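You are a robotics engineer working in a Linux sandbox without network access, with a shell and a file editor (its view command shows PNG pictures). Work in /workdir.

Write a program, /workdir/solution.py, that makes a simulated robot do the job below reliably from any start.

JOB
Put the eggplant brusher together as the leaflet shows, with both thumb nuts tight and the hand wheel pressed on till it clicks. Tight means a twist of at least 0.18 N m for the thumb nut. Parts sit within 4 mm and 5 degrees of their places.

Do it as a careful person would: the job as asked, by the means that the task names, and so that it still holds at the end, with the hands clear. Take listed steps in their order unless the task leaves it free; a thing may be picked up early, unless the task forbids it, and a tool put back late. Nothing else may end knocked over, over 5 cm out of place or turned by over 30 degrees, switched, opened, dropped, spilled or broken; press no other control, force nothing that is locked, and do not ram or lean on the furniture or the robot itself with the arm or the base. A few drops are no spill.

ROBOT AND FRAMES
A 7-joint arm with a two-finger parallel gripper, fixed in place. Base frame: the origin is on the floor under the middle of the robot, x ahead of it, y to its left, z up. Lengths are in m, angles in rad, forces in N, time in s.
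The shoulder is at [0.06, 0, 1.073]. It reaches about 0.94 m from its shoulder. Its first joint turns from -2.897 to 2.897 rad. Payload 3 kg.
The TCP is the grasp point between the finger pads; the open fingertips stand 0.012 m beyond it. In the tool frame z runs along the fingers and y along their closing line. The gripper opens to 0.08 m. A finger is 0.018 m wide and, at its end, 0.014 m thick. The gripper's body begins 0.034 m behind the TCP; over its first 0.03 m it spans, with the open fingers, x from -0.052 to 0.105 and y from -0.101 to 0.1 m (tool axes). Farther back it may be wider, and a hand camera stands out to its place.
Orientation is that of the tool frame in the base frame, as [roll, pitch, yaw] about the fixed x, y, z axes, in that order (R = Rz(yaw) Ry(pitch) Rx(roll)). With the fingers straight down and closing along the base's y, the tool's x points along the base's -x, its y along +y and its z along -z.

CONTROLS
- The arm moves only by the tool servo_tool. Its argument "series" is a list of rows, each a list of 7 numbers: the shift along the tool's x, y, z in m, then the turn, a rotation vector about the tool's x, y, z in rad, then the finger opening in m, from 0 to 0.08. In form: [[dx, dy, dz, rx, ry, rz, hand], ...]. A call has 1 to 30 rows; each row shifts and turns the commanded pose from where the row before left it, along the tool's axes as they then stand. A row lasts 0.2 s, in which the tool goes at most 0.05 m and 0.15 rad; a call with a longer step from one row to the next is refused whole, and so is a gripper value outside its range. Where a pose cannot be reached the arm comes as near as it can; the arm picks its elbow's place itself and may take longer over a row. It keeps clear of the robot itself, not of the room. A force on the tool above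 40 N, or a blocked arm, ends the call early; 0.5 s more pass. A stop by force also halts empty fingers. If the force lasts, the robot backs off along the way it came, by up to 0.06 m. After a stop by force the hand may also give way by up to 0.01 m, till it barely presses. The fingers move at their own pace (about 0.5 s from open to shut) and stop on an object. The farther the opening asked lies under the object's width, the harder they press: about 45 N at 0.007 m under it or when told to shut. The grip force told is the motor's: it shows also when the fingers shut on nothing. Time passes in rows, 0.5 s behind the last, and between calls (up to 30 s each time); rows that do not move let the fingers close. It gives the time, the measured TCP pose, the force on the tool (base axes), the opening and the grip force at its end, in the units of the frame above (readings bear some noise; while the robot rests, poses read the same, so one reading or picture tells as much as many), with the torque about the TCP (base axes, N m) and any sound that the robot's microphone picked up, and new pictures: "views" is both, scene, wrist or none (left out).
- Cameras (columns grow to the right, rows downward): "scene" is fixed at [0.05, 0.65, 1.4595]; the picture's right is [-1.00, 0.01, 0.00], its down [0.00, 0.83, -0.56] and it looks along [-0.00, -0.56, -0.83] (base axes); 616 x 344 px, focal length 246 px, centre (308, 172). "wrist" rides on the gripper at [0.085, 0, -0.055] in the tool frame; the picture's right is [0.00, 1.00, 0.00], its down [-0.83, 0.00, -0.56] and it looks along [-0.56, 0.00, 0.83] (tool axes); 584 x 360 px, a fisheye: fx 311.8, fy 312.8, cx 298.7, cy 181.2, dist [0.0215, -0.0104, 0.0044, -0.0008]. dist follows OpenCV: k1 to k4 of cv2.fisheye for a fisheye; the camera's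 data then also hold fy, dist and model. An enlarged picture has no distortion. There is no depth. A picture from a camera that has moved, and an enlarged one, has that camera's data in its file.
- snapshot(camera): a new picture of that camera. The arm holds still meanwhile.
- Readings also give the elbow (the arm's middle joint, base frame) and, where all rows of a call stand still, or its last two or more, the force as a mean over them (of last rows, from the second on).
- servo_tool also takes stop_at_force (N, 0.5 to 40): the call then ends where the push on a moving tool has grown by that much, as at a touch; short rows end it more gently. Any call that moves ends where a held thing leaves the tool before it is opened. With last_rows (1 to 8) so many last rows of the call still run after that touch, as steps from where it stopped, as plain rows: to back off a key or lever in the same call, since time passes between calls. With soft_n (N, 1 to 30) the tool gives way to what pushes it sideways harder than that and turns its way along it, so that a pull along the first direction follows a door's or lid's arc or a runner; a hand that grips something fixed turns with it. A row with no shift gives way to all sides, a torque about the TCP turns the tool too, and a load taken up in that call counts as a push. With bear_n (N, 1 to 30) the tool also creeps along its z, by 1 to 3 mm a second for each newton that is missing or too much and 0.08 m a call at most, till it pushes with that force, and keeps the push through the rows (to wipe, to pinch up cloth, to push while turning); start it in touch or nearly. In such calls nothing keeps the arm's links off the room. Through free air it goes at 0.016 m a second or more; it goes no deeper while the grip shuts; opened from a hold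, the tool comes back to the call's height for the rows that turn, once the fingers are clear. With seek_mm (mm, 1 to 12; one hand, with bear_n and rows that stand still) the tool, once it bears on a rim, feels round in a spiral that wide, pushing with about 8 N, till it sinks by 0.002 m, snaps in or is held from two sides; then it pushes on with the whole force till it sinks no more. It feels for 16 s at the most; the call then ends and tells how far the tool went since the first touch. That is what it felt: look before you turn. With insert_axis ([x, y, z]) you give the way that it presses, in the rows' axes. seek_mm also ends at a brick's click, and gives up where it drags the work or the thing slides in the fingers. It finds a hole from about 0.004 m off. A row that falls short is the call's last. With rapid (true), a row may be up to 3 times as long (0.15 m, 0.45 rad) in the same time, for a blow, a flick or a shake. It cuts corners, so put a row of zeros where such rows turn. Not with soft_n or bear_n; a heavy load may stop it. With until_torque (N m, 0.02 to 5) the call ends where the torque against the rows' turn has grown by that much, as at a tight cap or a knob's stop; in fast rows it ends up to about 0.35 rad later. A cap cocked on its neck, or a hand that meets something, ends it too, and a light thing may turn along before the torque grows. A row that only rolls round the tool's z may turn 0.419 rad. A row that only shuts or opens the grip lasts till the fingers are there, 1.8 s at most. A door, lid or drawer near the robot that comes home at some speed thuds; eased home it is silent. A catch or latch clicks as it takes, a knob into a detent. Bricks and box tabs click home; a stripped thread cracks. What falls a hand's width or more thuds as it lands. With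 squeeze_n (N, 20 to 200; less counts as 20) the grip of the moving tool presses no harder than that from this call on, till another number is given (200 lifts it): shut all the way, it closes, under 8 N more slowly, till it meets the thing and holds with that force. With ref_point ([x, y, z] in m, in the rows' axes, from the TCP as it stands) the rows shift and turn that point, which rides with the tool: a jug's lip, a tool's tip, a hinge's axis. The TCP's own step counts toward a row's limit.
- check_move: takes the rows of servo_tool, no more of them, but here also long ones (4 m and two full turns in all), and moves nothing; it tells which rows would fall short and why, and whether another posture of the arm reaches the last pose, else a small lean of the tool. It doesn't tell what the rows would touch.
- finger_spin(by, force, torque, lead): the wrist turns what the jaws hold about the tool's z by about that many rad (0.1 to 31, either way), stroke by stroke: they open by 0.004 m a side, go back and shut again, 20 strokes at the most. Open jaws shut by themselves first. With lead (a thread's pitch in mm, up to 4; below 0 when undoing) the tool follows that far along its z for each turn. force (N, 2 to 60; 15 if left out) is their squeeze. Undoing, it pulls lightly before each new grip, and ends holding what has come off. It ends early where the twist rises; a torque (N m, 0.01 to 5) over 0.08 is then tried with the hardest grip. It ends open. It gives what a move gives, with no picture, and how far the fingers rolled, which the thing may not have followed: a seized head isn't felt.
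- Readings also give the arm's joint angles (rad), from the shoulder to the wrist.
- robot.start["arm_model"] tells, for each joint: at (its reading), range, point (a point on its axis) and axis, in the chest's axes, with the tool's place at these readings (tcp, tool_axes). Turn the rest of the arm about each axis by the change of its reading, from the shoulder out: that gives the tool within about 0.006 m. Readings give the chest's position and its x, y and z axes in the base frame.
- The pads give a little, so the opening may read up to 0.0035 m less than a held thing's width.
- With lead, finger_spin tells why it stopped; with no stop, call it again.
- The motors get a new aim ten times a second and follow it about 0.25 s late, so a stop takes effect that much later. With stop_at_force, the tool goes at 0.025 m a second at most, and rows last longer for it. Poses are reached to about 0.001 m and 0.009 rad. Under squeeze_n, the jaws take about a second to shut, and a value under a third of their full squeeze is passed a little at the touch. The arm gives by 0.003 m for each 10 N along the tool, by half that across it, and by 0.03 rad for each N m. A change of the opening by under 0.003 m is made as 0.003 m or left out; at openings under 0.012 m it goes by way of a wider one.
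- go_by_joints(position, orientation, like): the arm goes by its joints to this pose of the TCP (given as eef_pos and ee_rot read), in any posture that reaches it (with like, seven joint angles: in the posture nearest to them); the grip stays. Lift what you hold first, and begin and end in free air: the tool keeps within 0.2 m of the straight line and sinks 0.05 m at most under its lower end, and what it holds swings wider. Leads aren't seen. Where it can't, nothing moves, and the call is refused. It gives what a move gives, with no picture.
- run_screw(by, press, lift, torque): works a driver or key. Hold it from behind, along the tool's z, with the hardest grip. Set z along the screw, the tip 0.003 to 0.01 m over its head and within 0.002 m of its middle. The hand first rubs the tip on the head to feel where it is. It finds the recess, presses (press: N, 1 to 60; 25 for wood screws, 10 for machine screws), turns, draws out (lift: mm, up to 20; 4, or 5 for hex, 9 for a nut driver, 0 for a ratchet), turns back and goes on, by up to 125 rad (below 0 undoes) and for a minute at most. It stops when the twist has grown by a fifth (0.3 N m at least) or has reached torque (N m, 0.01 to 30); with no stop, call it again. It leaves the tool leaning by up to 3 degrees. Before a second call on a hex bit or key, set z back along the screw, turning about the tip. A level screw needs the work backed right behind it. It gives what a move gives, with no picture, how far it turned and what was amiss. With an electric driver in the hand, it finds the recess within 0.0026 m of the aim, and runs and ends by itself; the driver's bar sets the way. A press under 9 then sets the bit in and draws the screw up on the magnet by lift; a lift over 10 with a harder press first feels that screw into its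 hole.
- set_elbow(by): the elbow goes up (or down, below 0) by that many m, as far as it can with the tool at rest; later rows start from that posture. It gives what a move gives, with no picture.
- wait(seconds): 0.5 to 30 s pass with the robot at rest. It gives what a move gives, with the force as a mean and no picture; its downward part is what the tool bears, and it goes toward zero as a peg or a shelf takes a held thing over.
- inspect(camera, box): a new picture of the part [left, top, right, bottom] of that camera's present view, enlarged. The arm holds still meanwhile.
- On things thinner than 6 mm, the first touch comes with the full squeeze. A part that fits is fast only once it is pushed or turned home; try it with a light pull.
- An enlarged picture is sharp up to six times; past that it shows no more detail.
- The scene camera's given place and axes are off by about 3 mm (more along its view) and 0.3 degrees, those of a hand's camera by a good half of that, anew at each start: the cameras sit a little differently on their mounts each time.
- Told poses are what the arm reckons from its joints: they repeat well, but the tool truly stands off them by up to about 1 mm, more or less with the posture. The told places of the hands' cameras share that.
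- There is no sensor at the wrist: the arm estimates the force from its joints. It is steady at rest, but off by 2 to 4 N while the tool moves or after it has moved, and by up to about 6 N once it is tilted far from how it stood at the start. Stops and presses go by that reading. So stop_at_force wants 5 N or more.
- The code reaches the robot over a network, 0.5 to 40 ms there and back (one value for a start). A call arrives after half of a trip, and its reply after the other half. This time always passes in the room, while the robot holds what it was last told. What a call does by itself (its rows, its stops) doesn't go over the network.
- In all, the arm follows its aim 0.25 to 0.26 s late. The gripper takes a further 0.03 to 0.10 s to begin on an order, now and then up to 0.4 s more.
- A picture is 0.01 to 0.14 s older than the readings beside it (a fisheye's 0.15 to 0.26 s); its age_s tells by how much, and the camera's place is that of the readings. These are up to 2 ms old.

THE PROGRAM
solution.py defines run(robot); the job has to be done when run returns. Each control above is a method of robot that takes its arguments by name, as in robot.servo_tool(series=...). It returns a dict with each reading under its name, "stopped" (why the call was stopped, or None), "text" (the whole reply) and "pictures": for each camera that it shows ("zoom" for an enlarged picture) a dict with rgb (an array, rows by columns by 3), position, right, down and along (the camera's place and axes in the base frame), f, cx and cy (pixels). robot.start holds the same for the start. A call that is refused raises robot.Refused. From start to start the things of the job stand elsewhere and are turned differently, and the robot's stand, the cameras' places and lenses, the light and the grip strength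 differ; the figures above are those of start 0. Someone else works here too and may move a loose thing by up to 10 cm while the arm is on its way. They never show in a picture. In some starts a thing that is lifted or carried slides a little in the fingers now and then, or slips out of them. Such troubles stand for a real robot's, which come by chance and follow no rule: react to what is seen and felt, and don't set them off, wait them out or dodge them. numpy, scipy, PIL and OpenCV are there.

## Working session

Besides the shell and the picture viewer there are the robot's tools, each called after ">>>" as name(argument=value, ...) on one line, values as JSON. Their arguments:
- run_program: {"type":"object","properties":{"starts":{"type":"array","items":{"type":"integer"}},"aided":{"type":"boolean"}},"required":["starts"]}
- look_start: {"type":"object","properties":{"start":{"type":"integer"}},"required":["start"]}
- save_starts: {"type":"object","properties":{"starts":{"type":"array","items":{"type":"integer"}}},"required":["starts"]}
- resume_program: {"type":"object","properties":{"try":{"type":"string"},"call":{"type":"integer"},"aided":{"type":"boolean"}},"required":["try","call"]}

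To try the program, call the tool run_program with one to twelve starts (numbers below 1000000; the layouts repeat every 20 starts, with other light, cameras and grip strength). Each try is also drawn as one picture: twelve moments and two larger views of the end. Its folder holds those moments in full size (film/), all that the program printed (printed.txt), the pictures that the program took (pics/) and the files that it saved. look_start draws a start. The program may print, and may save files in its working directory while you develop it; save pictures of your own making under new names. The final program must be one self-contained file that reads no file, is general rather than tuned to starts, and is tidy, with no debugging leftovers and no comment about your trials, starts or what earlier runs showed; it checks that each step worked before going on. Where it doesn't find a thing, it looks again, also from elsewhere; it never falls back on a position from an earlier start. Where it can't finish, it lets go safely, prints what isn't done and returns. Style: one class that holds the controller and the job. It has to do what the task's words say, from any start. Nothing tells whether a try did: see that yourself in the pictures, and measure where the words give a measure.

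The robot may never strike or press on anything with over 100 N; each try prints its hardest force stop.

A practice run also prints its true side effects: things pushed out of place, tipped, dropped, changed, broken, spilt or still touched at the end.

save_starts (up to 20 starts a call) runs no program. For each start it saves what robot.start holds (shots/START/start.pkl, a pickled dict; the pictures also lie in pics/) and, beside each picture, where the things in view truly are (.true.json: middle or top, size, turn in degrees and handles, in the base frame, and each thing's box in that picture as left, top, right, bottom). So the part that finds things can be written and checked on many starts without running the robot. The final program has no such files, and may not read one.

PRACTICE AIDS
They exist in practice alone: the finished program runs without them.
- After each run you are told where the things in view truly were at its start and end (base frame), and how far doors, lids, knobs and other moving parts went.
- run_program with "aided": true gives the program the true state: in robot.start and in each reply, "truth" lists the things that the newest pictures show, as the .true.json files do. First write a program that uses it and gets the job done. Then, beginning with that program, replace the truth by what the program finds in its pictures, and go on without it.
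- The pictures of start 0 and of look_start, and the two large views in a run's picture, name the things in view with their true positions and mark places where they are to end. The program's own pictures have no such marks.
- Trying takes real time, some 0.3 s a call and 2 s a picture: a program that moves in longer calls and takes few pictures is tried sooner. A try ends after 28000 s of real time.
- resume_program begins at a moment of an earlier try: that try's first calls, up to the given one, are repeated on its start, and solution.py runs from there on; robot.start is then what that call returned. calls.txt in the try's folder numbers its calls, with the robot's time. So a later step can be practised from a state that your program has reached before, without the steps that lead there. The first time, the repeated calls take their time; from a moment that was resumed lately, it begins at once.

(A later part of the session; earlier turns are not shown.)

```bash
cd /workdir && sed -n 420,860p dev/d_job.py
```

```text
            raise Setback("the frame's wall was not felt")
        return above

    def survey(self, wanted=()):
        """Overviews of the bench; finds whatever is not known, with more views while something wanted is missing."""
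        self.set_opening(0.08)
        out = unit((self.centre - self.shoulder) * (1, 1, 0))
        rounds = [[(-0.08, -0.2, 0), (-0.08, 0, 0), (-0.08, 0.22, 0)],
                  [(-0.05, -0.12, 90), (-0.05, 0.14, -90)],
                  [(-0.22, -0.3, 0), (-0.22, 0.35, 0), (0.05, -0.38, 0), (0.05, 0.42, 0)]]
        views = []
        for stops in rounds:
            for ahead, left, side in stops:
                views += self.look(self.centre + ahead * out + left * np.cross(UP, out), 0.25, 0.5, 74, start=side)
            self.chart(views)
            self.update(views)
            for least, thing in product((SURE, FOUND), self.things):
                if thing.T is None and not thing.seat:
                    if self.search(thing, views, np.arange(0, 0.1 if thing.dropped else 0.021, 0.004), least=least):
                        self.take_note(thing, views)
            if all(t.T is not None for t in [self.frame, *wanted]):
                return
        for thing in self.things:
            thing.missed.clear()
        raise Setback("not found: " + ", ".join(t.name for t in [self.frame, *wanted] if t.T is None))

    def chart(self, views):
        """Adds what the views show of the bench top to its outline."""
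        points = [bench_points(v, self.bench) for v in views] + [self.outline] * (self.outline is not None)
        if sum(map(len, points)) > 2:
            self.outline = hull(np.vstack(points))
        for view in views:
            self.mark_field(view)

    def take_note(self, thing, views):
        """What a newly found thing tells about its surroundings."""
        brushes = [t for t in self.things if t.name.endswith("brush") and t.T is not None]
        if thing is self.board:
            holder = self.centre if self.guard.T is None else self.guard.T[:3, 3]
            if apply(inv(thing.T), holder)[1] < 0:
                thing.T = thing.T @ pose(R=angles(z=180))
            back = thing.T[:3, 1] * np.sign(thing.T[:3, 1] @ (thing.T[:3, 3] - self.shoulder))
            edge = find_leaflet(views, self.centre, back)
            if edge is not None:
                self.leaflet.T = edge @ pose(R=angles(x=-30))
            for view in views:
                self.mark_field(view)
        elif len(brushes) == 2 and not self.fixtures:
            centre = np.mean([t.T[:3, 3] for t in brushes], 0) * (1, 1, 0) + self.bench * UP
            yaw = np.degrees(np.arctan2(brushes[1].T[1, 0], brushes[1].T[0, 0]))
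            self.fixtures.append(Bag(name="roller rest", kind=ROLLER_REST, T=pose(centre, angles(z=yaw))))

    def locate(self, thing):
        """Measures a thing and its neighbours from two sides."""
        kind = thing.kind
        middle, low = apply(thing.T, kind.middle), apply(thing.T, kind.corners)[:, 2].min() - self.bench
        views = self.look_at(thing)
        moved = self.update(views, thing)
        if not self.search(thing, views, np.arange(max(low - 0.02, 0), max(low, 0) + 0.02, 0.002), thing.T):
            thing.missed.append(middle)
            raise Setback(f"the {thing.name} is not where it was")
        level = levelled(kind, thing.T)
        if attitude_gap(kind, level, thing.T) < 3:
            sunk = max(self.ground(thing) - apply(level, kind.corners)[:, 2].min(), 0)
            thing.T = shifted(level, sunk * UP)
            thing.T = self.remeasure(thing, views, (2, 2, 0.1 if sunk else 1, 0.1, 0.1, 2)).T
        if moved:
            T = thing.T
            self.survey([thing])
            if norm(thing.T[:3, 3] - T[:3, 3]) > 0.005:
                raise Setback(f"the {thing.name} has been moved")
            thing.T = T

    # ------------------------------------------------------------ choosing grips

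    def room(self, poses, openings, around, ways=(np.zeros(3),)):
        """The hand's clearance at poses, backed off from them along its fingers, and shifted by other ways."""
        result = np.zeros(len(poses))
        for opening in np.unique(openings):
            some = poses[openings == opening]
            path = [shifted(some, -back * some[:, :3, 2]) for back in (0.012, 0.025)] + [shifted(some, w) for w in ways]
            gaps = clearance(np.concatenate(path), hand(opening), around)
            result[openings == opening] = gaps.reshape(len(path), -1).min(0)
        return result

    def screened(self, thing, tools):
        """At which poses of the tool other things stand between the hand camera and a part."""
        around = self.obstacles(thing.T[:3, 3], thing)
        points = apply(thing.T, thing.kind.middle) + 0.012 * np.array([[1, 0, 1], [-1, 0, 1], [0, 1, 1], [0, -1, 1]])
        return np.array([behind_blocks(around, points, eye).any() for eye in (tools @ self.camera)[:, :3, 3]])

    def pick_costs(self, thing, picks, widths, dip=0):
        """What it costs to take a thing with the tool at each pose, and how far to open beyond its width."""
        around = self.obstacles(thing.T[:3, 3], thing, dip=dip)
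        here = gather([(around, np.eye(4)), (thing.kind.blocks, thing.T)])
        margins = np.array([0.012, 0.008, 0.005])
        costs = np.array([crowding(self.room(picks, widths + m, here), 0.0007) for m in margins])
        cost = costs.min(0)
        fine = np.flatnonzero(np.isfinite(cost))
        if len(fine):
            cost[fine] += 15 * self.screened(thing, picks[fine])
            free = self.room(picks[fine], widths[fine] + margins[-1], around, LIFTS[1:]) > 0
            cost[fine[~(free & self.reaches(picks[fine], self.raised(picks[fine])))]] = np.inf
        return cost, margins[costs.argmin(0)]

    def snags(self, thing, poses):
        """Whether a thing that went through some poses would run into something that it doesn't touch at the first."""
        gaps = clearance(poses, thing.kind.blocks, self.obstacles(poses[:, :3, 3], thing))
        return gaps.min() < min(gaps[0], 0) - 0.002

    def put_costs(self, thing, puts, widths, entry):
        """What it costs to set a thing down with the tool at each pose, and how far to open beyond its width."""
        there = self.obstacles(puts[:, :3, 3], thing)
        margins = np.array([0.008, 0.0036])
        least, reserve = (-0.0018, 0) if thing is self.held else (-0.0008, thing.reserve)
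        costs = np.array([crowding(self.room(puts, widths + m, there, (0 * entry, entry)), least) for m in margins])
        costs = costs / 2 + [[0], [3]]
        cost = costs.min(0)
        fine = np.flatnonzero(np.isfinite(cost))
        if len(fine):
            far = shifted(puts[fine], reserve * unit((puts[fine, :3, 3] - self.shoulder) * (1, 1, 0)))
            cost[fine[~self.reaches(far, shifted(far, entry), self.raised(far, laden=False))]] = np.inf
        return cost, margins[costs.argmin(0)]

    def plan(self, thing, goals, extra, entry, slant=MOST_LEAN, tip=0, closing=0 * UP):
        """The best grip and goal for a thing, which enters its goal from goal + entry; a held thing keeps its grip.

        tip: the thing is let go this many degrees off its goal, swung round the closing line, and settles by itself.
        closing: the way that the tool's y has to point.
        """
        kind = thing.kind
        if thing is self.held:
            grips, widths, cost = inv(self.hold.T)[None], np.array([self.hold.width]), np.zeros(1)
            pick_cost = np.zeros(1)
        elif self.snags(thing, np.array([shifted(thing.T, lift) for lift in LIFTS])):
            return None
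        else:
            upright = (lean(thing.T @ kind.grips) < MOST_LEAN) & ((thing.T @ kind.grips)[:, :3, 1] @ closing >= 0)
            grips, widths = kind.grips[upright], kind.widths[upright]
            cost = kind.costs[upright] + 0.6 * lean(thing.T @ grips)
            pick_cost = np.full(len(grips), np.nan)
        margins = np.zeros(len(grips))
        tipped = grips @ pose(R=angles(y=tip))
        slants = np.degrees(np.arccos(np.clip(-goals[:, 2, :3] @ tipped[:, :3, 2].T, -1, 1)))
        slants[clearance(shifted(goals, entry), kind.blocks, self.obstacles(goals[:, :3, 3], thing)) < 0.001] = 180
        cost = cost + 0.8 * slants + extra[:, None]
        pairs = np.argwhere(slants < slant)[np.argsort(cost[slants < slant], kind="stable")]
        best = Bag(cost=np.inf)
        while len(pairs) and cost[tuple(pairs[0])] < best.cost:
            (g, i), pairs = pairs[:300].T, pairs[300:]
            new = np.unique(i[np.isnan(pick_cost[i])])
            if len(new):
                pick_cost[new], margins[new] = self.pick_costs(thing, thing.T @ grips[new], widths[new])
                pairs = pairs[~np.isinf(pick_cost[pairs[:, 1]])]
            total = cost[g, i] + pick_cost[i]
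            g, i, total = (v[total < best.cost] for v in (g, i, total))
            if len(g):
                put_cost, release = self.put_costs(thing, goals[g] @ tipped[i], widths[i], entry)
                k = np.argmin(total + put_cost)
                if total[k] + put_cost[k] < best.cost:
                    g, i = g[k], i[k]
                    best = Bag(cost=total[k] + put_cost[k], goal=goals[g] @ tipped[i] @ inv(grips[i]), index=g,
                               grip=grips[i], width=widths[i], margin=margins[i], release=release[k])
        return best if np.isfinite(best.cost) else None

    def plan_seat(self, thing, seat, closing=0 * UP):
        goals = self.frame.T @ seat.poses
        return self.plan(thing, goals, 6 * (1 - goals[:, 2, 2]), self.frame.T[:3, :3] @ seat.entry,
                         seat.slant + 4 * (thing is self.held), closing=closing)

    def free_spots(self, thing):
        """A few places on the bench where the kit was laid out, clear of other things and within easy reach."""
        radius = thing.kind.size / 2
        x, y = np.meshgrid(*[np.arange(-0.4, 0.41, 0.02)] * 2)
        points = self.centre + np.c_[x.ravel(), y.ravel(), 0 * x.ravel()]
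        points = points[self.on_bench(points, radius + 0.02) & (inset(self.area, points) > radius - 0.07)]
        around = gather([(t.kind.blocks, t.T) for t in self.others(thing)])
        local = np.einsum("hnmi,mij->hnmj", (LIFTS[:, None] + points)[:, :, None] - around.centres, around.axes)
        gaps = norm(np.maximum(np.abs(local) - around.halves, 0), axis=3).min(0) - radius
        tall = block_corners(around)[..., 2].max(1) > self.bench + 0.05
        merit = (np.minimum(gaps.min(1), 0.03) + 0.5 * np.minimum(gaps[:, tall].min(1), 0.1)
                 - 0.4 * np.maximum(np.abs(norm((points - self.shoulder)[:, :2], axis=1) - 0.54) - 0.1, 0))
        merit[gaps.min(1) < 0.005] = -np.inf
        spots = []
        while len(spots) < 3 and np.isfinite(merit).any():
            spots.append(points[np.argmax(merit)])
            merit[norm(points - spots[-1], axis=1) < 0.05] = -np.inf
        return spots

    def serves(self, thing, T, seat, better):
        """Whether a thing that lay at a pose could be taken for its seat, or be laid down in a better way."""
        truth = thing.T, self.held
        thing.T, self.held = T, None
        found = self.plan_seat(thing, seat) or any(next(self.plan_rests(thing, way), None) for way in better)
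        thing.T, self.held = truth
        return bool(found)

    def plan_rests(self, thing, attitudes):
        """Poses on free spots, in some attitudes and facing any way, each with a move that lays a thing there."""
        kind = thing.kind
        yaws = range(0, 360, 30 if kind.axis == 0 else 15)
        choices = list(product(enumerate(self.free_spots(thing)), attitudes, yaws))
        goals = np.array([resting(kind, angles(z=yaw) @ R, spot, self.bench) for (_, spot), R, yaw in choices])
        costs = np.array([8.0 * i for (i, _), _, _ in choices])
        for tips in [[0]] + [[kind.steady, -kind.steady]] * bool(kind.steady):
            while np.isfinite(costs).any():
                plans = [self.plan(thing, goals, costs, 0.02 * UP, tip=tip) for tip in tips]
                plan = min(filter(None, plans), key=lambda plan: plan.cost, default=None)
                if not plan:
                    break
                plan.goal = shifted(plan.goal, (self.bench - apply(plan.goal, kind.corners)[:, 2].min()) * UP)
                goal = goals[plan.index]
                yield goal, plan
                costs[[norm((T - goal)[:3, 3]) < 0.02 and attitude_gap(kind, T, goal) < 20 for T in goals]] = np.inf

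    def plan_aside(self, thing, seat, tumble=True):
        """A move to a free spot from which the thing can be taken for its seat, or else as near to that as can be.

        tumble: a thing that lies the right way up may be laid down in another way.
        """
        kind = thing.kind
        now = levelled(kind, self.tool @ self.hold.T if thing is self.held else thing.T)[:3, :3]
        homes = seat.poses[:1] if kind.axis != 0 else seat.poses[::len(seat.poses) // 7 + 1]
        rests = kind.rests[:1] if favour(kind, now) and not tumble else kind.rests[:2]
        ways = [[R @ home[:3, :3] for home in homes] for R in rests] + [[now]]
        for rank, way in enumerate(ways):
            plans = []
            for goal, plan in islice(self.plan_rests(thing, way), 12):
                plan.cost += 150 * rank
                if self.serves(thing, goal, seat, ways[:rank]):
                    return plan
                plans.append(plan)
            if plans:
                return plans[len(thing.trail) % len(plans)]
        return None

    def plan_drag(self, thing, plumb):
        """A slide into the open, unless the thing would topple or roll far.

        plumb: only if that frees a grip, with upright fingers, and not for a nut on its side.
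        """
        def merit(way):
            if not self.on_bench(corners + way, 0.01).all():
                return -np.inf
            room = self.room(shifted(thing.T @ kind.grips[good], way), kind.widths[good] + 0.008, around).max()
            rolled = norm(np.cross(way, thing.T[:3, kind.axis])) if rolls else 0
            return min(room, 0.008) - 0.1 * rolled if room > 0 or not plumb else -np.inf

        kind = thing.kind
        corners, around = apply(thing.T, kind.corners), self.obstacles(apply(thing.T, kind.middle), thing)
        good = np.argsort(kind.costs + lean(thing.T @ kind.grips))[:40]
        rolls = kind.axis is not None and abs(thing.T[2, kind.axis]) < 0.5
        if np.ptp(corners[:, 2]) > 0.035 or thing.name == "pan" or rolls and plumb:
            return None
        return self.plan_slide(thing, merit, 0.14, 12, plumb)

    def plan_ledge(self, thing):
        """A slide of the fallen guard to where a corner of it stands out over the bench's edge, or nearer to that."""
        def merit(way):
            safe = self.on_bench(centre + way + 0.4 * (corners - centre), 0).all()
            return min(-inset(self.outline, corners + way).min(), 0.045) if safe else -np.inf

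        corners, centre = apply(thing.T, thing.kind.corners), apply(thing.T, thing.kind.middle)
        return self.plan_slide(thing, merit, 0.3, 3, False) if abs(thing.T[2, 1]) > 0.5 else None

    def plan_slide(self, thing, merit, longest, step, plumb):
        """The free straight way of most merit, out of headings a step apart, and where to bear on the thing for it."""
        kind, centre = thing.kind, apply(thing.T, thing.kind.middle)
        around = self.obstacles(centre + (longest - 0.14) * np.r_[np.eye(3), -np.eye(3)], thing)
        lifted = shifted(thing.T, 0.0025 * UP)
        least = min(clearance(lifted[None], kind.blocks, around)[0], 0.0015) - 0.0007
        options = []
        for heading in range(0, 360, step):
            ways = np.arange(0.005, longest + MM, 0.005)[:, None] * angles(z=heading)[:, 0]
            places = shifted(np.tile(lifted, (len(ways), 1, 1)), ways)
            gaps = np.minimum.accumulate(clearance(places, kind.blocks, around))
            for way, gap in zip(ways[gaps > least][3::3], gaps[3::3]):
                been = any(norm(centre + way - place) < 0.02 for place in thing.trail)
                far = max(norm((centre + way - self.shoulder)[:2]) - 0.7, 0)
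                worth = merit(way) + 0.5 * min(gap, 0.002) - 0.025 * norm(way) - 0.02 * been - 0.1 * far
                options += [(worth, way)] * int(np.isfinite(worth))
        over = fingertips_on(thing, [(0, 0)] if plumb else [*product((0, 12, -12, 20, -20), (0, 4, -4)),
                                                            *product([0], (12, -12, 25, -25))])
        for worth, way in sorted(options, key=lambda o: -o[0])[:20]:
            touches = shifted(over, -0.004 * unit(way))  # borne on behind its middle, it won't trip forward
            room = self.room(touches, np.zeros(len(touches)), around, [share * way for share in (0, 0.33, 0.67, 1)])
            cost = crowding(room, 0.002 * plumb) + lean(touches) - 500 * np.minimum(room, 0.015)
            fine = np.flatnonzero(np.isfinite(cost))
            if len(fine):
                fine = fine[self.reaches(touches[fine], shifted(touches[fine], way), self.raised(touches[fine]))]
            if len(fine):
                return Bag(cost=-5000 * worth, touch=touches[fine[np.argmin(cost[fine])]], way=way)
        return None

    def plan_pry(self, thing, seat):
        """A pinch with the fingers askew on a long edge of the fallen guard, and the way that swings it upright."""
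        kind = thing.kind
        few, backs = (lean(kind.grips) < 50) & (kind.grips[:, 2, 3] > 0.075), (-7, 0, 5, 10, 13)
        pinches = np.concatenate([drawn(0, 0, back) @ kind.grips[few] for back in backs])
        costs = np.concatenate([kind.costs[few] + 3 * back for back in backs]) + lean(pinches)
        options = []
        for T, roll in product((thing.T, thing.T @ drawn(0, 0, 85, angles(x=180))), range(0, 81, 10)):
            rise = -np.degrees(np.arctan2(T[2, 1], T[2, 2]))
            grips, gaps = askew(pinches, roll * np.sign(rise))
            fine = np.flatnonzero((gaps < 0.068) & (lean(T @ grips) < MOST_LEAN))
            if roll < abs(rise) < 100 and len(fine):
                cost, margins = self.pick_costs(thing, T @ grips[fine], gaps[fine].round(3), dip=20)
                options += [Bag(cost=c + costs[i] + 2 * roll, T=T, rise=rise, roll=roll * np.sign(rise), seat=seat,
                                pinch=pinches[i], grip=grips[i], width=gaps[i], margin=m)
                            for i, c, m in zip(fine, cost, margins) if np.isfinite(c)]
        around, shares = self.obstacles(thing.T[:3, 3], thing, dip=20), np.linspace(0, 1, 9)
        for plan in sorted(options, key=lambda plan: plan.cost)[:60]:
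            grips, gaps = map(np.array, zip(*(askew(plan.pinch, (1 - share) * plan.roll) for share in shares)))
            arc = np.array([plan.T @ pose(R=angles(x=share * plan.rise)) for share in shares]) @ grips
            for drift in (0, 0.3, 0.6, 1):  # where the arc meets things, the foot is drawn after the hand
                tools = shifted(arc, drift * shares[:, None] * (arc[0] - arc)[:, :3, 3] * (1, 1, 0))
                plates = tools @ inv(grips)
                if ((self.room(tools, gaps, around) > 0).all() and not self.snags(thing, plates)
                        and self.on_bench(plates[-1, :3, 3], 0.01) and self.reaches(tools).all()):
                    thing.T, plan.path = plan.T, inv(plan.T) @ tools[1:]
                    return plan
        return None

    def spare(self, thing, seat, frames):
        """For poses of the frame: the reach and the room left over when a part is brought to its seat plumb."""
        radii = np.arange(0.5, 1, 0.002)
        ladder = np.array([pose((self.shoulder[0] + r, self.shoulder[1], self.bench + 0.09), DOWN) for r in radii])
        span = radii[self.reaches(ladder)].max() - thing.reserve
        kind, home = seat.kind, max(seat.poses, key=lambda T: T[2, 2])
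        around = self.obstacles(frames[:, :3, 3], thing, *self.carried(self.frame))
        before = frames @ shifted(home, seat.entry)
        best = np.full(len(frames), -np.inf)
        good = np.argsort(kind.costs + 1.4 * lean(home @ kind.grips), kind="stable")[:80]
        room = self.room(home @ kind.grips[good], kind.widths[good] + 0.0036, self.frame_blocks(), (0 * UP, seat.entry))
        for i in good[room > min(room.max() - MM, 0)][:6]:
            tools = np.concatenate([frames @ home, before]) @ kind.grips[i]
            reach = span - norm((tools[:, :3, 3] - self.shoulder)[:, :2], axis=1)
            room = clearance(tools, hand(kind.widths[i] + 0.008), around)
            best = np.maximum(best, np.minimum(reach, room).reshape(2, -1).min(0))
        return np.minimum(best, clearance(before, kind.blocks, around))

    def plan_shift(self, thing, seat):
        """A move of the frame that leaves more to spare at a seat."""
        return self.plan_pull(lambda frames: self.spare(thing, seat, frames)).first

    def plan_retreat(self, thing, seat):
        """A move of the frame that makes room for the hand to grip a part beside it, or else to drag it."""
        def leeway(frames):
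            poses = (inv(frames)[:, None] @ tools[fine]).reshape(-1, 4, 4)
            room = self.room(poses, np.tile(openings[fine], len(frames)), self.frame_blocks()).reshape(len(frames), -1)
            return np.minimum(room.max(1), self.spare(thing, seat, frames) + 0.003)

        kind, around = thing.kind, self.obstacles(thing.T[:3, 3], thing, *self.carried(self.frame))
        good = np.argsort(kind.costs + lean(thing.T @ kind.grips), kind="stable")[:60]
        over = fingertips_on(thing, [(0, 0)])
        for tools, openings in ((thing.T @ kind.grips[good], kind.widths[good] + 0.008), (over, np.zeros(len(over)))):
            free = self.room(tools, openings, around) > 0.002
            fine = np.flatnonzero(free & self.reaches(tools, self.raised(tools)))[:12]
            best = self.plan_pull(leeway) if len(fine) else None
            if best and best.leeway > 0.002:
                return best.first
        return None

    def plan_release(self, thing, seat):
        """A move of the frame away from a part that is wedged against it."""
        def leeway(frames):
            gaps = clearance(inv(frames) @ thing.T, thing.kind.blocks, self.frame_blocks())
            return np.minimum(gaps - 0.005, self.spare(thing, seat, frames) + 0.003)

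        return self.plan_pull(leeway).first

    def frame_blocks(self):
        return gather([(self.frame.kind.blocks, np.eye(4))] + [(t.kind.blocks, t.home) for t in self.things if t.seat])

    def pulls(self, T):
        """The pulls at its walls that the frame has room for if it stands at a pose; it swings round as it follows."""
        frame, kind = self.frame, self.frame.kind
        grips = kind.grips[lean(T @ kind.grips) < 35]
        for keeper in (t for t in self.things if t.seat and t.name == "keeper"):  # the pads must shut on the wall alone
            grips = grips[clearance(grips, blocks(fingers(0)), gather([(keeper.kind.blocks, keeper.home)])) > 0.0025]
        truth, frame.T = frame.T, T
        body, around = self.frame_blocks(), self.obstacles(T[:3, 3], *self.carried(frame))
        costs, margins = self.pick_costs(frame, T @ grips, np.full(len(grips), kind.widths[0]))
        frame.T = truth
        costs += lean(T @ grips)
        lifted = shifted(T, 0.007 * UP)
        least = min(clearance(lifted[None], body, around)[0] - 0.001, 0.005)
        ways = np.array([cm / 100 * angles(z=heading)[:, 0] for cm in range(1, 7) for heading in range(0, 360, 15)])
        for spot in np.unique(grips[np.isfinite(costs), :3, 3], axis=0):
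            i = np.argmin(np.where(norm(grips[:, :3, 3] - spot, axis=1) < MM, costs, np.inf))
            pick = T @ grips[i]
            arm = (pick - T)[:3, 3] * (1, 1, 0)
            moves = np.array([[pose(pick[:3, 3] + s * way, turn(s * np.cross(arm, way) / (arm @ arm + FRAME_DRAG ** 2)))
                               @ pose(-pick[:3, 3]) for way in ways] for s in (0.33, 0.67, 1)])
            gaps = np.minimum(clearance((moves @ lifted).reshape(-1, 4, 4), body, around),
                              clearance((moves @ pick).reshape(-1, 4, 4), hand(0.03), around)).reshape(3, -1).min(0)
            middles = (moves[-1] @ T)[:, :3, 3]
            fine = (gaps > least) & self.on_bench(middles, 0.11) & (norm(middles - self.centre, axis=1) < 0.15)
            for k in np.flatnonzero(fine & self.reaches(moves[-1] @ pick)):
                yield Bag(cost=0, grip=grips[i], width=kind.widths[0], margin=margins[i], move=moves[-1, k],
                          effort=0.0005 + 0.03 * norm(ways[k]))

    def plan_pull(self, leeway):
        """The first of the few short pulls at the frame that gain most leeway."""
        now = leeway(self.frame.T[None])[0]
        best = Bag(T=self.frame.T, first=None, effort=0.0, leeway=now, worth=now + 0.0015)
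        front = [best]
        for depth in range(5):
            if best.leeway > (0.001 if depth else 0.004):
                break
            reached = [Bag(T=pull.move @ node.T, first=node.first or pull, effort=node.effort + pull.effort)
                       for node in front for pull in self.pulls(node.T)]
            for first in range(0, len(reached), 200):
                some = reached[first:first + 200]
                for node, value in zip(some, leeway(np.array([node.T for node in some]))):
                    node.leeway, node.worth = value, min(value, 0.012) - node.effort
            front = []
            for node in sorted(reached, key=lambda node: -node.worth):
                if len(front) < 6 and all(norm((node.T - other.T)[:3] * (0.1, 0.1, 0, 1)) > 0.04 for other in front):
                    front.append(node)
            best = max([best] + front, key=lambda node: node.worth)
        return best

    def next_move(self, thing, seat):
        """The best move for a loose part, as (cost, action, plan); what twice failed to move it is passed over."""
        shift, retreat, release = ((self.shift_frame, planner, seat)
                                   for planner in (self.plan_shift, self.plan_retreat, self.plan_release))
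        if thing is self.guard:
            remedies = [shift, (self.pry, self.plan_pry, seat), (self.drag, self.plan_ledge), retreat, release]
        else:
            remedies = [shift, (self.lay_aside, self.plan_aside, seat, False), (self.drag, self.plan_drag, True),
                        retreat, (self.drag, self.plan_drag, False), (self.lay_aside, self.plan_aside, seat, True),
                        release]
        futile = sum(norm(apply(thing.T, thing.kind.middle) - place) < 0.005 for place in thing.trail) // 2
        moves = []
        for rank, (action, planner, *arguments) in enumerate([(self.fetch, self.plan_seat, seat)] + remedies):
            plan = planner(thing, *arguments)
            if plan:
                moves.append((1000 * rank + plan.cost, action, plan))
                if rank == 0 or len(moves) > futile:
                    return moves[-1]
```

```bash
cd /workdir && sed -n 860,1295p dev/d_job.py
```

```text
                    return moves[-1]
        return moves[futile % len(moves)] if moves else (np.inf, None, None)

    # ------------------------------------------------------------ handling parts

    def reach_for(self, thing, plan):
        """Looks once more from just above, and brings the open fingers round the thing."""
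        self.set_opening(plan.width + plan.margin)
        self.travel(shifted(backed(thing.T @ plan.grip), 0.04 * UP))
        thing.T = self.still_there(thing)
        self.creep(backed(thing.T @ plan.grip))
        self.creep(thing.T @ plan.grip)

    def shut_on(self, thing, plan):
        self.set_opening(0)
        if not max(plan.width - 0.0045, 0.0007) < self.state["finger_gap"] < plan.width + 0.003:
            self.set_opening(plan.width + plan.margin)
            raise Setback(f"the fingers missed the {thing.name}")

    def take_hold(self, thing, plan):
        """Grips a part and notes how it looks between the fingers, so that a slide will show."""
        self.shut_on(thing, plan)
        miss = apply(inv(self.tool), (thing.T @ plan.grip)[:3, 3]) * (1, 0, 1)
        T = shifted(inv(plan.grip), miss)
        self.held = thing
        self.hold = Bag(T=T, seen=T, origin=thing.T, gap=self.state["finger_gap"], width=plan.width, tries=0)
        if self.screened(thing, self.tool[None])[0]:
            return
        if self.check_hold(-0.05) < 0.3:
            self.let_go(plan.margin)
            raise Setback(f"the {thing.name} is not between the fingers as it should be")
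        if norm(apply(self.hold.T, thing.kind.middle) - apply(T, thing.kind.middle)) < 0.004:
            self.hold.T = T

    def lift(self, thing, plan):
        if not self.glide(shifted(self.aim, 0.03 * UP), step=0.005, stop_at_force=15):
            self.let_go(plan.margin)
            raise Setback(f"the {thing.name} does not come free")

    def still_there(self, thing):
        view = self.picture(apply(thing.T, thing.kind.middle), thing.kind.size / 2 + 0.02)
        fit = self.remeasure(thing, [view], (1, 1, 0.3, 0.2, 0.2, 0.7))
        if fit.seen < 0.25:
            return thing.T
        if fit.denied or norm(fit.T[:3, 3] - thing.T[:3, 3]) > 0.003:
            raise Setback(f"the {thing.name} has been moved")
        return fit.T

    def check_hold(self, doubt=0.05):
        """Sees how the held thing has moved in the fingers; gives the share of its edges that bear that out."""
        kind, hold = self.held.kind, self.hold
        view = self.picture(apply(self.tool @ hold.T, kind.middle), kind.size / 2 + 0.015)
        around = [(t.kind.blocks, t.T) for t in self.others()]
        T, share = follow_hold(view, kind, self.tool @ hold.seen, self.tool, around, doubt)
        hold.T, hold.seen = inv(self.tool) @ T @ inv(hold.seen) @ hold.T, inv(self.tool) @ T
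        return share

    def sight_frame(self, views):
        """Measures the frame anew, and searches round its place if it fits poorly there; tells whether it was seen."""
        if self.held:
            for view in views:
                load = view.told @ inv(self.camera) @ self.hold.T
                view.near = gather([(view.near, np.eye(4)), (self.held.kind.blocks, load)])
        fit = self.remeasure(self.frame, views, STANDING)
        if fit.quality < 0.6:
            find = detect(views, self.frame.kind, self.beside(self.frame), self.bench, LEVEL, guess=self.frame.T,
                          like=self.station)
            if find and find.quality > fit.quality + 0.15:
                level = levelled(self.frame.kind, find.T)
                self.frame.T = pose(find.T[:3, 3] * (1, 1, 0) + self.bench * UP, level[:3, :3])
                fit = self.remeasure(self.frame, views, STANDING)
        if fit.quality > 0.35:
            self.frame.T = fit.T
        return fit.quality > 0.35

    def let_go(self, margin):
        self.held.T, self.held = self.tool @ self.hold.T, None
        self.set_opening(self.hold.width + margin)
        self.move(backed(self.aim), step=0.005)
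        self.rise()

    def set_down(self, plan):
        """Lowers the held thing onto the bench till it touches; after a setback from higher up."""
        self.carry(shifted(plan.goal, 0.025 * min(self.tries, 2) * UP) @ inv(self.hold.T))
        self.check_hold()
        put = plan.goal @ inv(self.hold.T)
        if self.glide(shifted(put, 0.008 * UP), step=0.005, stop_at_force=9):
            self.glide(shifted(put, -0.01 * UP), step=0.002, stop_at_force=6)
        self.let_go(plan.release)

    def fetch(self, thing, plan):
        """Takes up a part for its seat; one that is already part of the way in is only gripped."""
        self.reach_for(thing, plan)
        self.take_hold(thing, plan)
        if not any(self.started(thing.T, seat) for seat in SEATS if seat.kind is thing.kind):
            self.lift(thing, plan)

    def pry(self, thing, plan):
        """Swings the fallen guard onto its long edge, and slides the loosened fingers along it to a deep grip."""
        thing.trail.append(apply(thing.T, thing.kind.middle))
        self.reach_for(thing, plan)
        self.set_opening(0)
        self.follow(thing.T @ plan.path, step=0.005)
        self.glide(shifted(self.aim, -0.004 * UP), step=0.002, stop_at_force=5)
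        thing.T = self.tool @ inv(plan.pinch)
        plan = self.plan_seat(thing, plan.seat, self.tool[:3, 1]) or Bag(grip=plan.pinch, width=0.005, margin=0.005)
        self.set_opening(plan.width + 0.005)
        self.glide(thing.T @ plan.grip, step=0.005, stop_at_force=9)
        self.take_hold(thing, plan)
        self.hold.T = self.hold.seen
        self.lift(thing, plan)

    def lay_aside(self, thing, plan):
        thing.trail.append(apply(thing.T, thing.kind.middle))
        self.reach_for(thing, plan)
        self.take_hold(thing, plan)
        self.lift(thing, plan)
        self.set_down(plan)

    def drag(self, thing, plan):
        thing.trail.append(apply(thing.T, thing.kind.middle))
        self.set_opening(0)
        self.travel(shifted(plan.touch, 0.06 * UP))
        self.still_there(thing)
        self.creep(shifted(plan.touch, 0.006 * UP))
        if not self.glide(shifted(plan.touch, -0.006 * UP), step=0.001, stop_at_force=5):
            self.glide(shifted(self.aim, -0.002 * UP))
            self.glide(shifted(self.aim, plan.way), step=0.005, stop_at_force=15)
        thing.T = shifted(thing.T, (self.tool - plan.touch)[:3, 3] * (1, 1, 0))
        self.move(backed(self.aim), step=0.005)
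        self.rise()

    def shift_frame(self, _, plan):
        """Draws the frame over the bench by a wall; the arm gives under the pull, so it aims a little beyond."""
        self.reach_for(self.frame, plan)
        self.shut_on(self.frame, plan)
        start, goal = self.aim, plan.move @ self.aim
        self.glide(blend(start, goal, 1 + 0.004 / norm((goal - start)[:3, 3])), step=0.003)
        self.glide(self.tool)
        self.frame.T = self.station = plan.move @ self.frame.T
        self.set_opening(plan.width + plan.margin)
        self.move(backed(self.aim), step=0.005)
        self.locate(self.frame)

    def tool_at(self, seat, home, out):
        """The tool's pose with the held thing so far out of its seat."""
        return self.frame.T @ shifted(home, -out * seat.way) @ inv(self.hold.T)

    def shortfall(self, seat, home):
        return (home[:3, 3] - (inv(self.frame.T) @ self.tool @ self.hold.T)[:3, 3]) @ seat.way

    def present(self, seat, home):
        """Brings the held thing just before its seat, in line with it."""
        out = seat.depth + 0.008
        self.carry(self.tool_at(seat, home, out))
        before = self.frame.T
        views = [self.picture(apply(before, home[:3, 3] * (0.7, 0.5, 0) + 0.06 * UP), 0.12)]
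        if not self.sight_frame(views):
            views = self.look(apply(before, self.frame.kind.corners), 0.24, 0.42, 61, 2, but=self.carried(self.frame))
            if not self.sight_frame(views):
                self.frame.T = None
                raise Setback("the frame is not where it was")
            self.carry(self.tool_at(seat, home, out))
        if norm((self.frame.T - before)[:3, 3]) > 0.008:
            raise Setback("the frame has been moved")
        if self.held.name == "nut":
            self.check_keeper(views, home)
        self.check_hold()
        self.creep(pose(self.tool_at(seat, home, out)[:3, 3] * (1, 1, 0) + self.aim[2, 3] * UP,
                        self.tool_at(seat, home, out)[:3, :3]))
        self.creep(self.tool_at(seat, home, out))
        self.check_hold()
        self.creep(self.tool_at(seat, home, out - 0.004))

    def check_keeper(self, views, home):
        """The keeper that a nut is to clamp has to lie square still; if not, it counts as loose again."""
        keeper = min((t for t in self.others() if t.name == "keeper"), key=lambda t: norm((t.home - home)[:3, 3]))
        fit = self.remeasure(keeper, views, (1, 1, 0.3, 0.3, 0.3, 6))
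        skew = min(attitude_gap(keeper.kind, fit.T, T) for T in self.frame.T @ keeper.seat.poses)
        if fit.quality < 0.4 or skew > 2.5:
            self.note_seat(keeper, None)
            raise Setback("a keeper has been knocked askew")

    def slot_in(self, seat, home):
        """Slides the held guard down its two slots; caught at one end, it swings in the fingers and is tried again."""
        seen = inv(self.hold.T) @ self.hold.seen
        for x, y in ((0, 0), (1.6, 0), (-1.6, 0), (0, 1.5), (0, -1.5), (3.2, 0), (-3.2, 0)):
            line = home @ drawn(x - np.clip(seen[0, 3] / MM, -1, 1), y, 0)
            before = self.hold.T
            for out in (seat.depth + 0.003, seat.depth - 0.008, seat.depth - 0.016, -0.003):
                self.glide(self.tool_at(seat, line, out), step=0.002, stop_at_force=6)
                if out < seat.depth:
                    self.check_hold()
                    if (self.shortfall(seat, home) > max(out, 0) + seat.slack
                            or attitude_gap(seat.kind, before, self.hold.T) > 2.5):
                        break
            else:
                return
            self.draw_back(seat, home)
            if not self.held:
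                break
        raise Setback(f"the {seat.name} does not go into its slots")

    def insert(self, seat, home):
        """Feeds the held thing in; where it catches it feels for the way, and failing that draws back."""
        self.glide(self.tool_at(seat, home, -0.003), step=0.002, stop_at_force=7)
        if self.shortfall(seat, home) > seat.slack:
            axis = self.aim[:3, :3].T @ self.frame.T[:3, :3] @ seat.way
            self.call("servo_tool", series=[[0, 0, 0, 0, 0, 0, 0]] * 3, bear_n=9, seek_mm=3, insert_axis=axis.tolist())
            self.aim = self.tool
            self.glide(shifted(self.aim, self.aim[:3, :3] @ axis * (self.shortfall(seat, home) + 0.003)),
                       step=0.002, stop_at_force=7)
        if self.shortfall(seat, home) > seat.slack:
            self.draw_back(seat, home)
            raise Setback(f"the {seat.name} does not go in")

    def draw_back(self, seat, home):
        out = seat.depth + 0.008 - self.shortfall(seat, home)
        if not self.glide(shifted(self.aim, self.frame.T[:3, :3] @ seat.way * -out), step=0.003, stop_at_force=12):
            self.let_go(0.006)

    def tighten(self, seat):
        """Spins the held nut down its stud till it is tight."""
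        nut, self.held = self.held, None
        nut.T = self.tool @ self.hold.T
        for _ in range(7):
            tight = "rose to the torque" in str(self.call("finger_spin", by=31, lead=PITCH, torque=TWIST))
            self.aim, self.opening = self.tool, self.state["finger_gap"]
            if self.arm["range"][6][1] - self.state["joint angles"][6] < 0.15:
                self.glide(self.aim @ pose(R=angles(z=-90)))
            if tight:
                break
        self.move(backed(self.aim), step=0.005)
        if not tight:
            raise Setback(f"the {seat.name} does not come tight")

    def press_on(self, seat, home):
        """Pushes the held wheel along its shaft, bit by bit, till it clicks."""
        way = self.frame.T[:3, :3] @ seat.way
        for _ in range(30):
            if self.clicked or self.shortfall(seat, home) < -0.006 or -way @ self.state["force"] > 35:
                break
            self.glide(shifted(self.aim, 0.001 * way))
        if not self.clicked:
            self.draw_back(seat, home)
            raise Setback(f"the {seat.name} does not click")
        self.glide(pose(self.tool[:3, 3], self.aim[:3, :3]))

    def confirm(self, thing, seat, home):
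        """Looks at a part that has been put in; if it sits in its place, it belongs to the frame from now on."""
        kind = thing.kind
        thing.T = self.frame.T @ home
        views = self.look_at(thing, least=0.1)
        self.sight_frame(views)
        thing.T = goal = self.frame.T @ home
        fit = self.remeasure(thing, views, (3, 3, 3, 3, 3, 3))
        thing.T, thing.dropped = fit.T, True
        off = norm(apply(fit.T, kind.middle) - apply(goal, kind.middle))
        if fit.quality < 0.55 or off > 0.003 or attitude_gap(kind, fit.T, goal) > 4:
            raise Setback(f"the {seat.name} does not sit in its place")
        self.note_seat(thing, seat)

    def note_seat(self, thing, seat):
        """Makes a part belong to the frame, also in how that looks, or with no seat counts it as loose again."""
        thing.seat, thing.home = seat, inv(self.frame.T) @ thing.T
        self.frame.kind = PARTS["frame"]
        for seated in self.carried(self.frame)[1:]:
            self.frame.kind = joined(self.frame.kind, seated.kind, seated.home)

    # ------------------------------------------------------------ the job

    def set_up(self):
        if self.station is None:
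            wide = self.find_frame()
            self.calibrate()
            self.station, self.centre = self.frame.T, self.frame.T[:3, 3]
            self.chart(wide)
        kit = [t for t in self.things if t.name != "packet"]
        self.survey(kit)
        self.area = hull(np.vstack([apply(t.T, t.kind.corners) for t in kit]))

    def take(self, seat):
        """Grips a part for a seat; one that can't be taken so as to go in is first moved into the open."""
        loose = [t for t in self.things if t.kind is seat.kind and not t.seat]
        if self.frame.T is None or any(t.T is None for t in loose):
            self.survey(loose)
        for _ in range(10):
            thing = min(loose, key=lambda t: self.urgency(t, seat)) if len(loose) > 1 else loose[0]
            self.locate(thing)
            _, action, plan = self.next_move(thing, seat)
            if not plan or action != self.fetch and len(thing.trail) > MOST_MOVES:
                break
            action(thing, plan)
            if self.held:
                return
        raise Setback(f"the {thing.name} can't be brought to lie so that it can be taken")

    def urgency(self, thing, seat):
        """Of two like parts the one that is in the way comes first, else the one that is easier to take."""
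        if thing.T is None:
            return np.inf
        return self.next_move(thing, seat)[0] - 9000 * self.started(thing.T, seat) - 500 * thing.dropped

    def started(self, T, seat):
        """Whether a part at a pose is already in line with its seat and part of the way in."""
        local = inv(self.frame.T) @ T
        return (off_line(seat, local) < 0.002 and (seat.poses[0] - local)[:3, 3] @ seat.way < seat.depth - 0.003
                and min(attitude_gap(seat.kind, local, home) for home in seat.poses) < 8)

    @property
    def open_seats(self):
        return [seat for seat in SEATS if not any(t.seat is seat for t in self.things)]

    def fit_part(self):
        """Puts in the next part that the leaflet calls for."""
        seat = self.open_seats[0]
        if self.held and (self.held.kind is not seat.kind or self.frame.T is None or self.hold.tries > 1
                          or not self.plan_seat(self.held, seat)):
            self.put_away()
        if not self.held:
            self.take(seat)
        thing, plan = self.held, self.plan_seat(self.held, seat)
        if not plan:
            thing.reserve += RESERVE
            raise Setback(f"the {thing.name} does not sit well in the fingers")
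        home = seat.poses[plan.index]
        self.hold.tries += 1
        self.clicked = False
        if not self.started(self.tool @ self.hold.T, seat):
            self.present(seat, home)
        if thing is self.guard:
            self.slot_in(seat, home)
        else:
            self.insert(seat, home)
        if thing.name == "wheel":
            self.press_on(seat, home)
        if thing.name == "nut":
            self.tighten(seat)
        else:
            self.let_go(plan.release)
        self.confirm(thing, seat, home)
        print(f"The {seat.name} is in place.")

    def put_away(self):
        """Frees the hand by putting back what it holds, or by laying it on the bench."""
        seat = next(seat for seat in self.open_seats if seat.kind is self.held.kind)
        plan = self.plan(self.held, self.hold.origin[None], np.zeros(1), 0.02 * UP) or self.plan_aside(self.held, seat)
        if not plan:
            raise Setback(f"there is no room to lay the {self.held.name} down")
        self.set_down(plan)

    def recover(self):
        """Gets the hand back into free air."""
        self.aim = self.tool
        if self.held:
            self.glide(shifted(self.aim, 0.02 * UP), step=0.005, stop_at_force=15)
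            self.check_hold()
        else:
            if self.raised(self.aim)[2, 3] > self.aim[2, 3] + 0.05:
                self.glide(backed(self.aim), step=0.005)
            self.rise()

    def persist(self, step):
        """Tries a step again and again; tells whether it worked."""
        for self.tries in range(TRIES):
            try:
                if self.tries:
                    self.recover()
                step()
                return True
            except (Setback, self.robot.Refused) as setback:
                print(setback)
        return False

    def clear_away(self):
        """Lays down what may still be held, in the end just where it is, and lifts the hand clear."""
        if self.held and self.tries < TRIES - 2:
            self.put_away()
        elif self.held:
            self.glide(shifted(self.aim, (self.bench - self.aim[2, 3]) * UP), step=0.005, stop_at_force=6)
            self.let_go(0.008)
        self.aim = self.tool
        self.rise()

    def assemble(self):
        going = self.persist(self.set_up)
        for _ in range(len(SEATS) + 4):  # with a few to spare for parts that are put in twice
            going = going and bool(self.open_seats) and self.persist(self.fit_part)
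        self.persist(self.clear_away)
        undone = ", ".join(seat.name for seat in self.open_seats)
        print(f"Not done: {undone}" if undone else "The brusher is assembled.")


def backed(T):
    """A tool pose drawn back along the fingers."""
    return shifted(T, -0.025 * T[:3, 2])


def fingertips_on(thing, leans):
    """Tool poses all round with the shut fingertips on top of a thing, leaning by pairs of angles."""
    top = np.r_[apply(thing.T, thing.kind.middle)[:2], apply(thing.T, thing.kind.corners)[:, 2].max()]
    poses = np.array([pose(top, angles(x, y, heading) @ DOWN) @ drawn(8 * np.sign(y), 13 * np.sign(x), -13)
                      for x, y in leans for heading in range(0, 360, 10)])
    for _ in range(4):
        gaps = clearance(poses, blocks(fingers(0)), gather([(thing.kind.blocks, thing.T)]))
        poses = shifted(poses, np.minimum(MM - gaps, 0)[:, None] * UP)
    return poses


def askew(grips, roll):
    """Grips on the guard, rolled round its top edge till one pad meets that edge and the other fingertip the face;
    with the gaps between the fingers."""
    depth = 0.085 - grips[..., 2, 3] - 0.012 * grips[..., 2, 2] + 0.009 * np.abs(grips[..., 2, 0])
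    gaps = (depth * abs(np.sin(np.radians(roll))) + 0.005) / np.cos(np.radians(roll))
    edge, across = drawn(0, 2.5 * np.sign(roll), 85), np.array([0, -np.sign(roll), 0])
    return edge @ pose(R=angles(x=roll)) @ inv(edge) @ shifted(grips, (gaps[..., None] - 0.005) / 2 * across), gaps


def levelled(kind, T):
    """The pose turned about the thing's middle into the nearest of the ways in which it lies flat."""
    if kind.axis is None:
        up = max(np.r_[T[:3, :3].T, -T[:3, :3].T], key=lambda v: v[2])
    else:
        axis = T[:3, kind.axis]
        up = axis * np.sign(axis[2]) if abs(axis[2]) > 0.7 else unit(UP - axis * axis[2])
    R = turn(unit(np.cross(up, UP)) * np.arccos(min(up[2], 1))) @ T[:3, :3]
    return pose(apply(T, kind.middle) - R @ kind.middle, R)


def crowding(room, least):
    """The cost of passing things this closely."""
    return np.where(room > least, np.maximum(0.004 - room, 0) * 8000, np.inf)


def run(robot):
    Assembler(robot).assemble()
```

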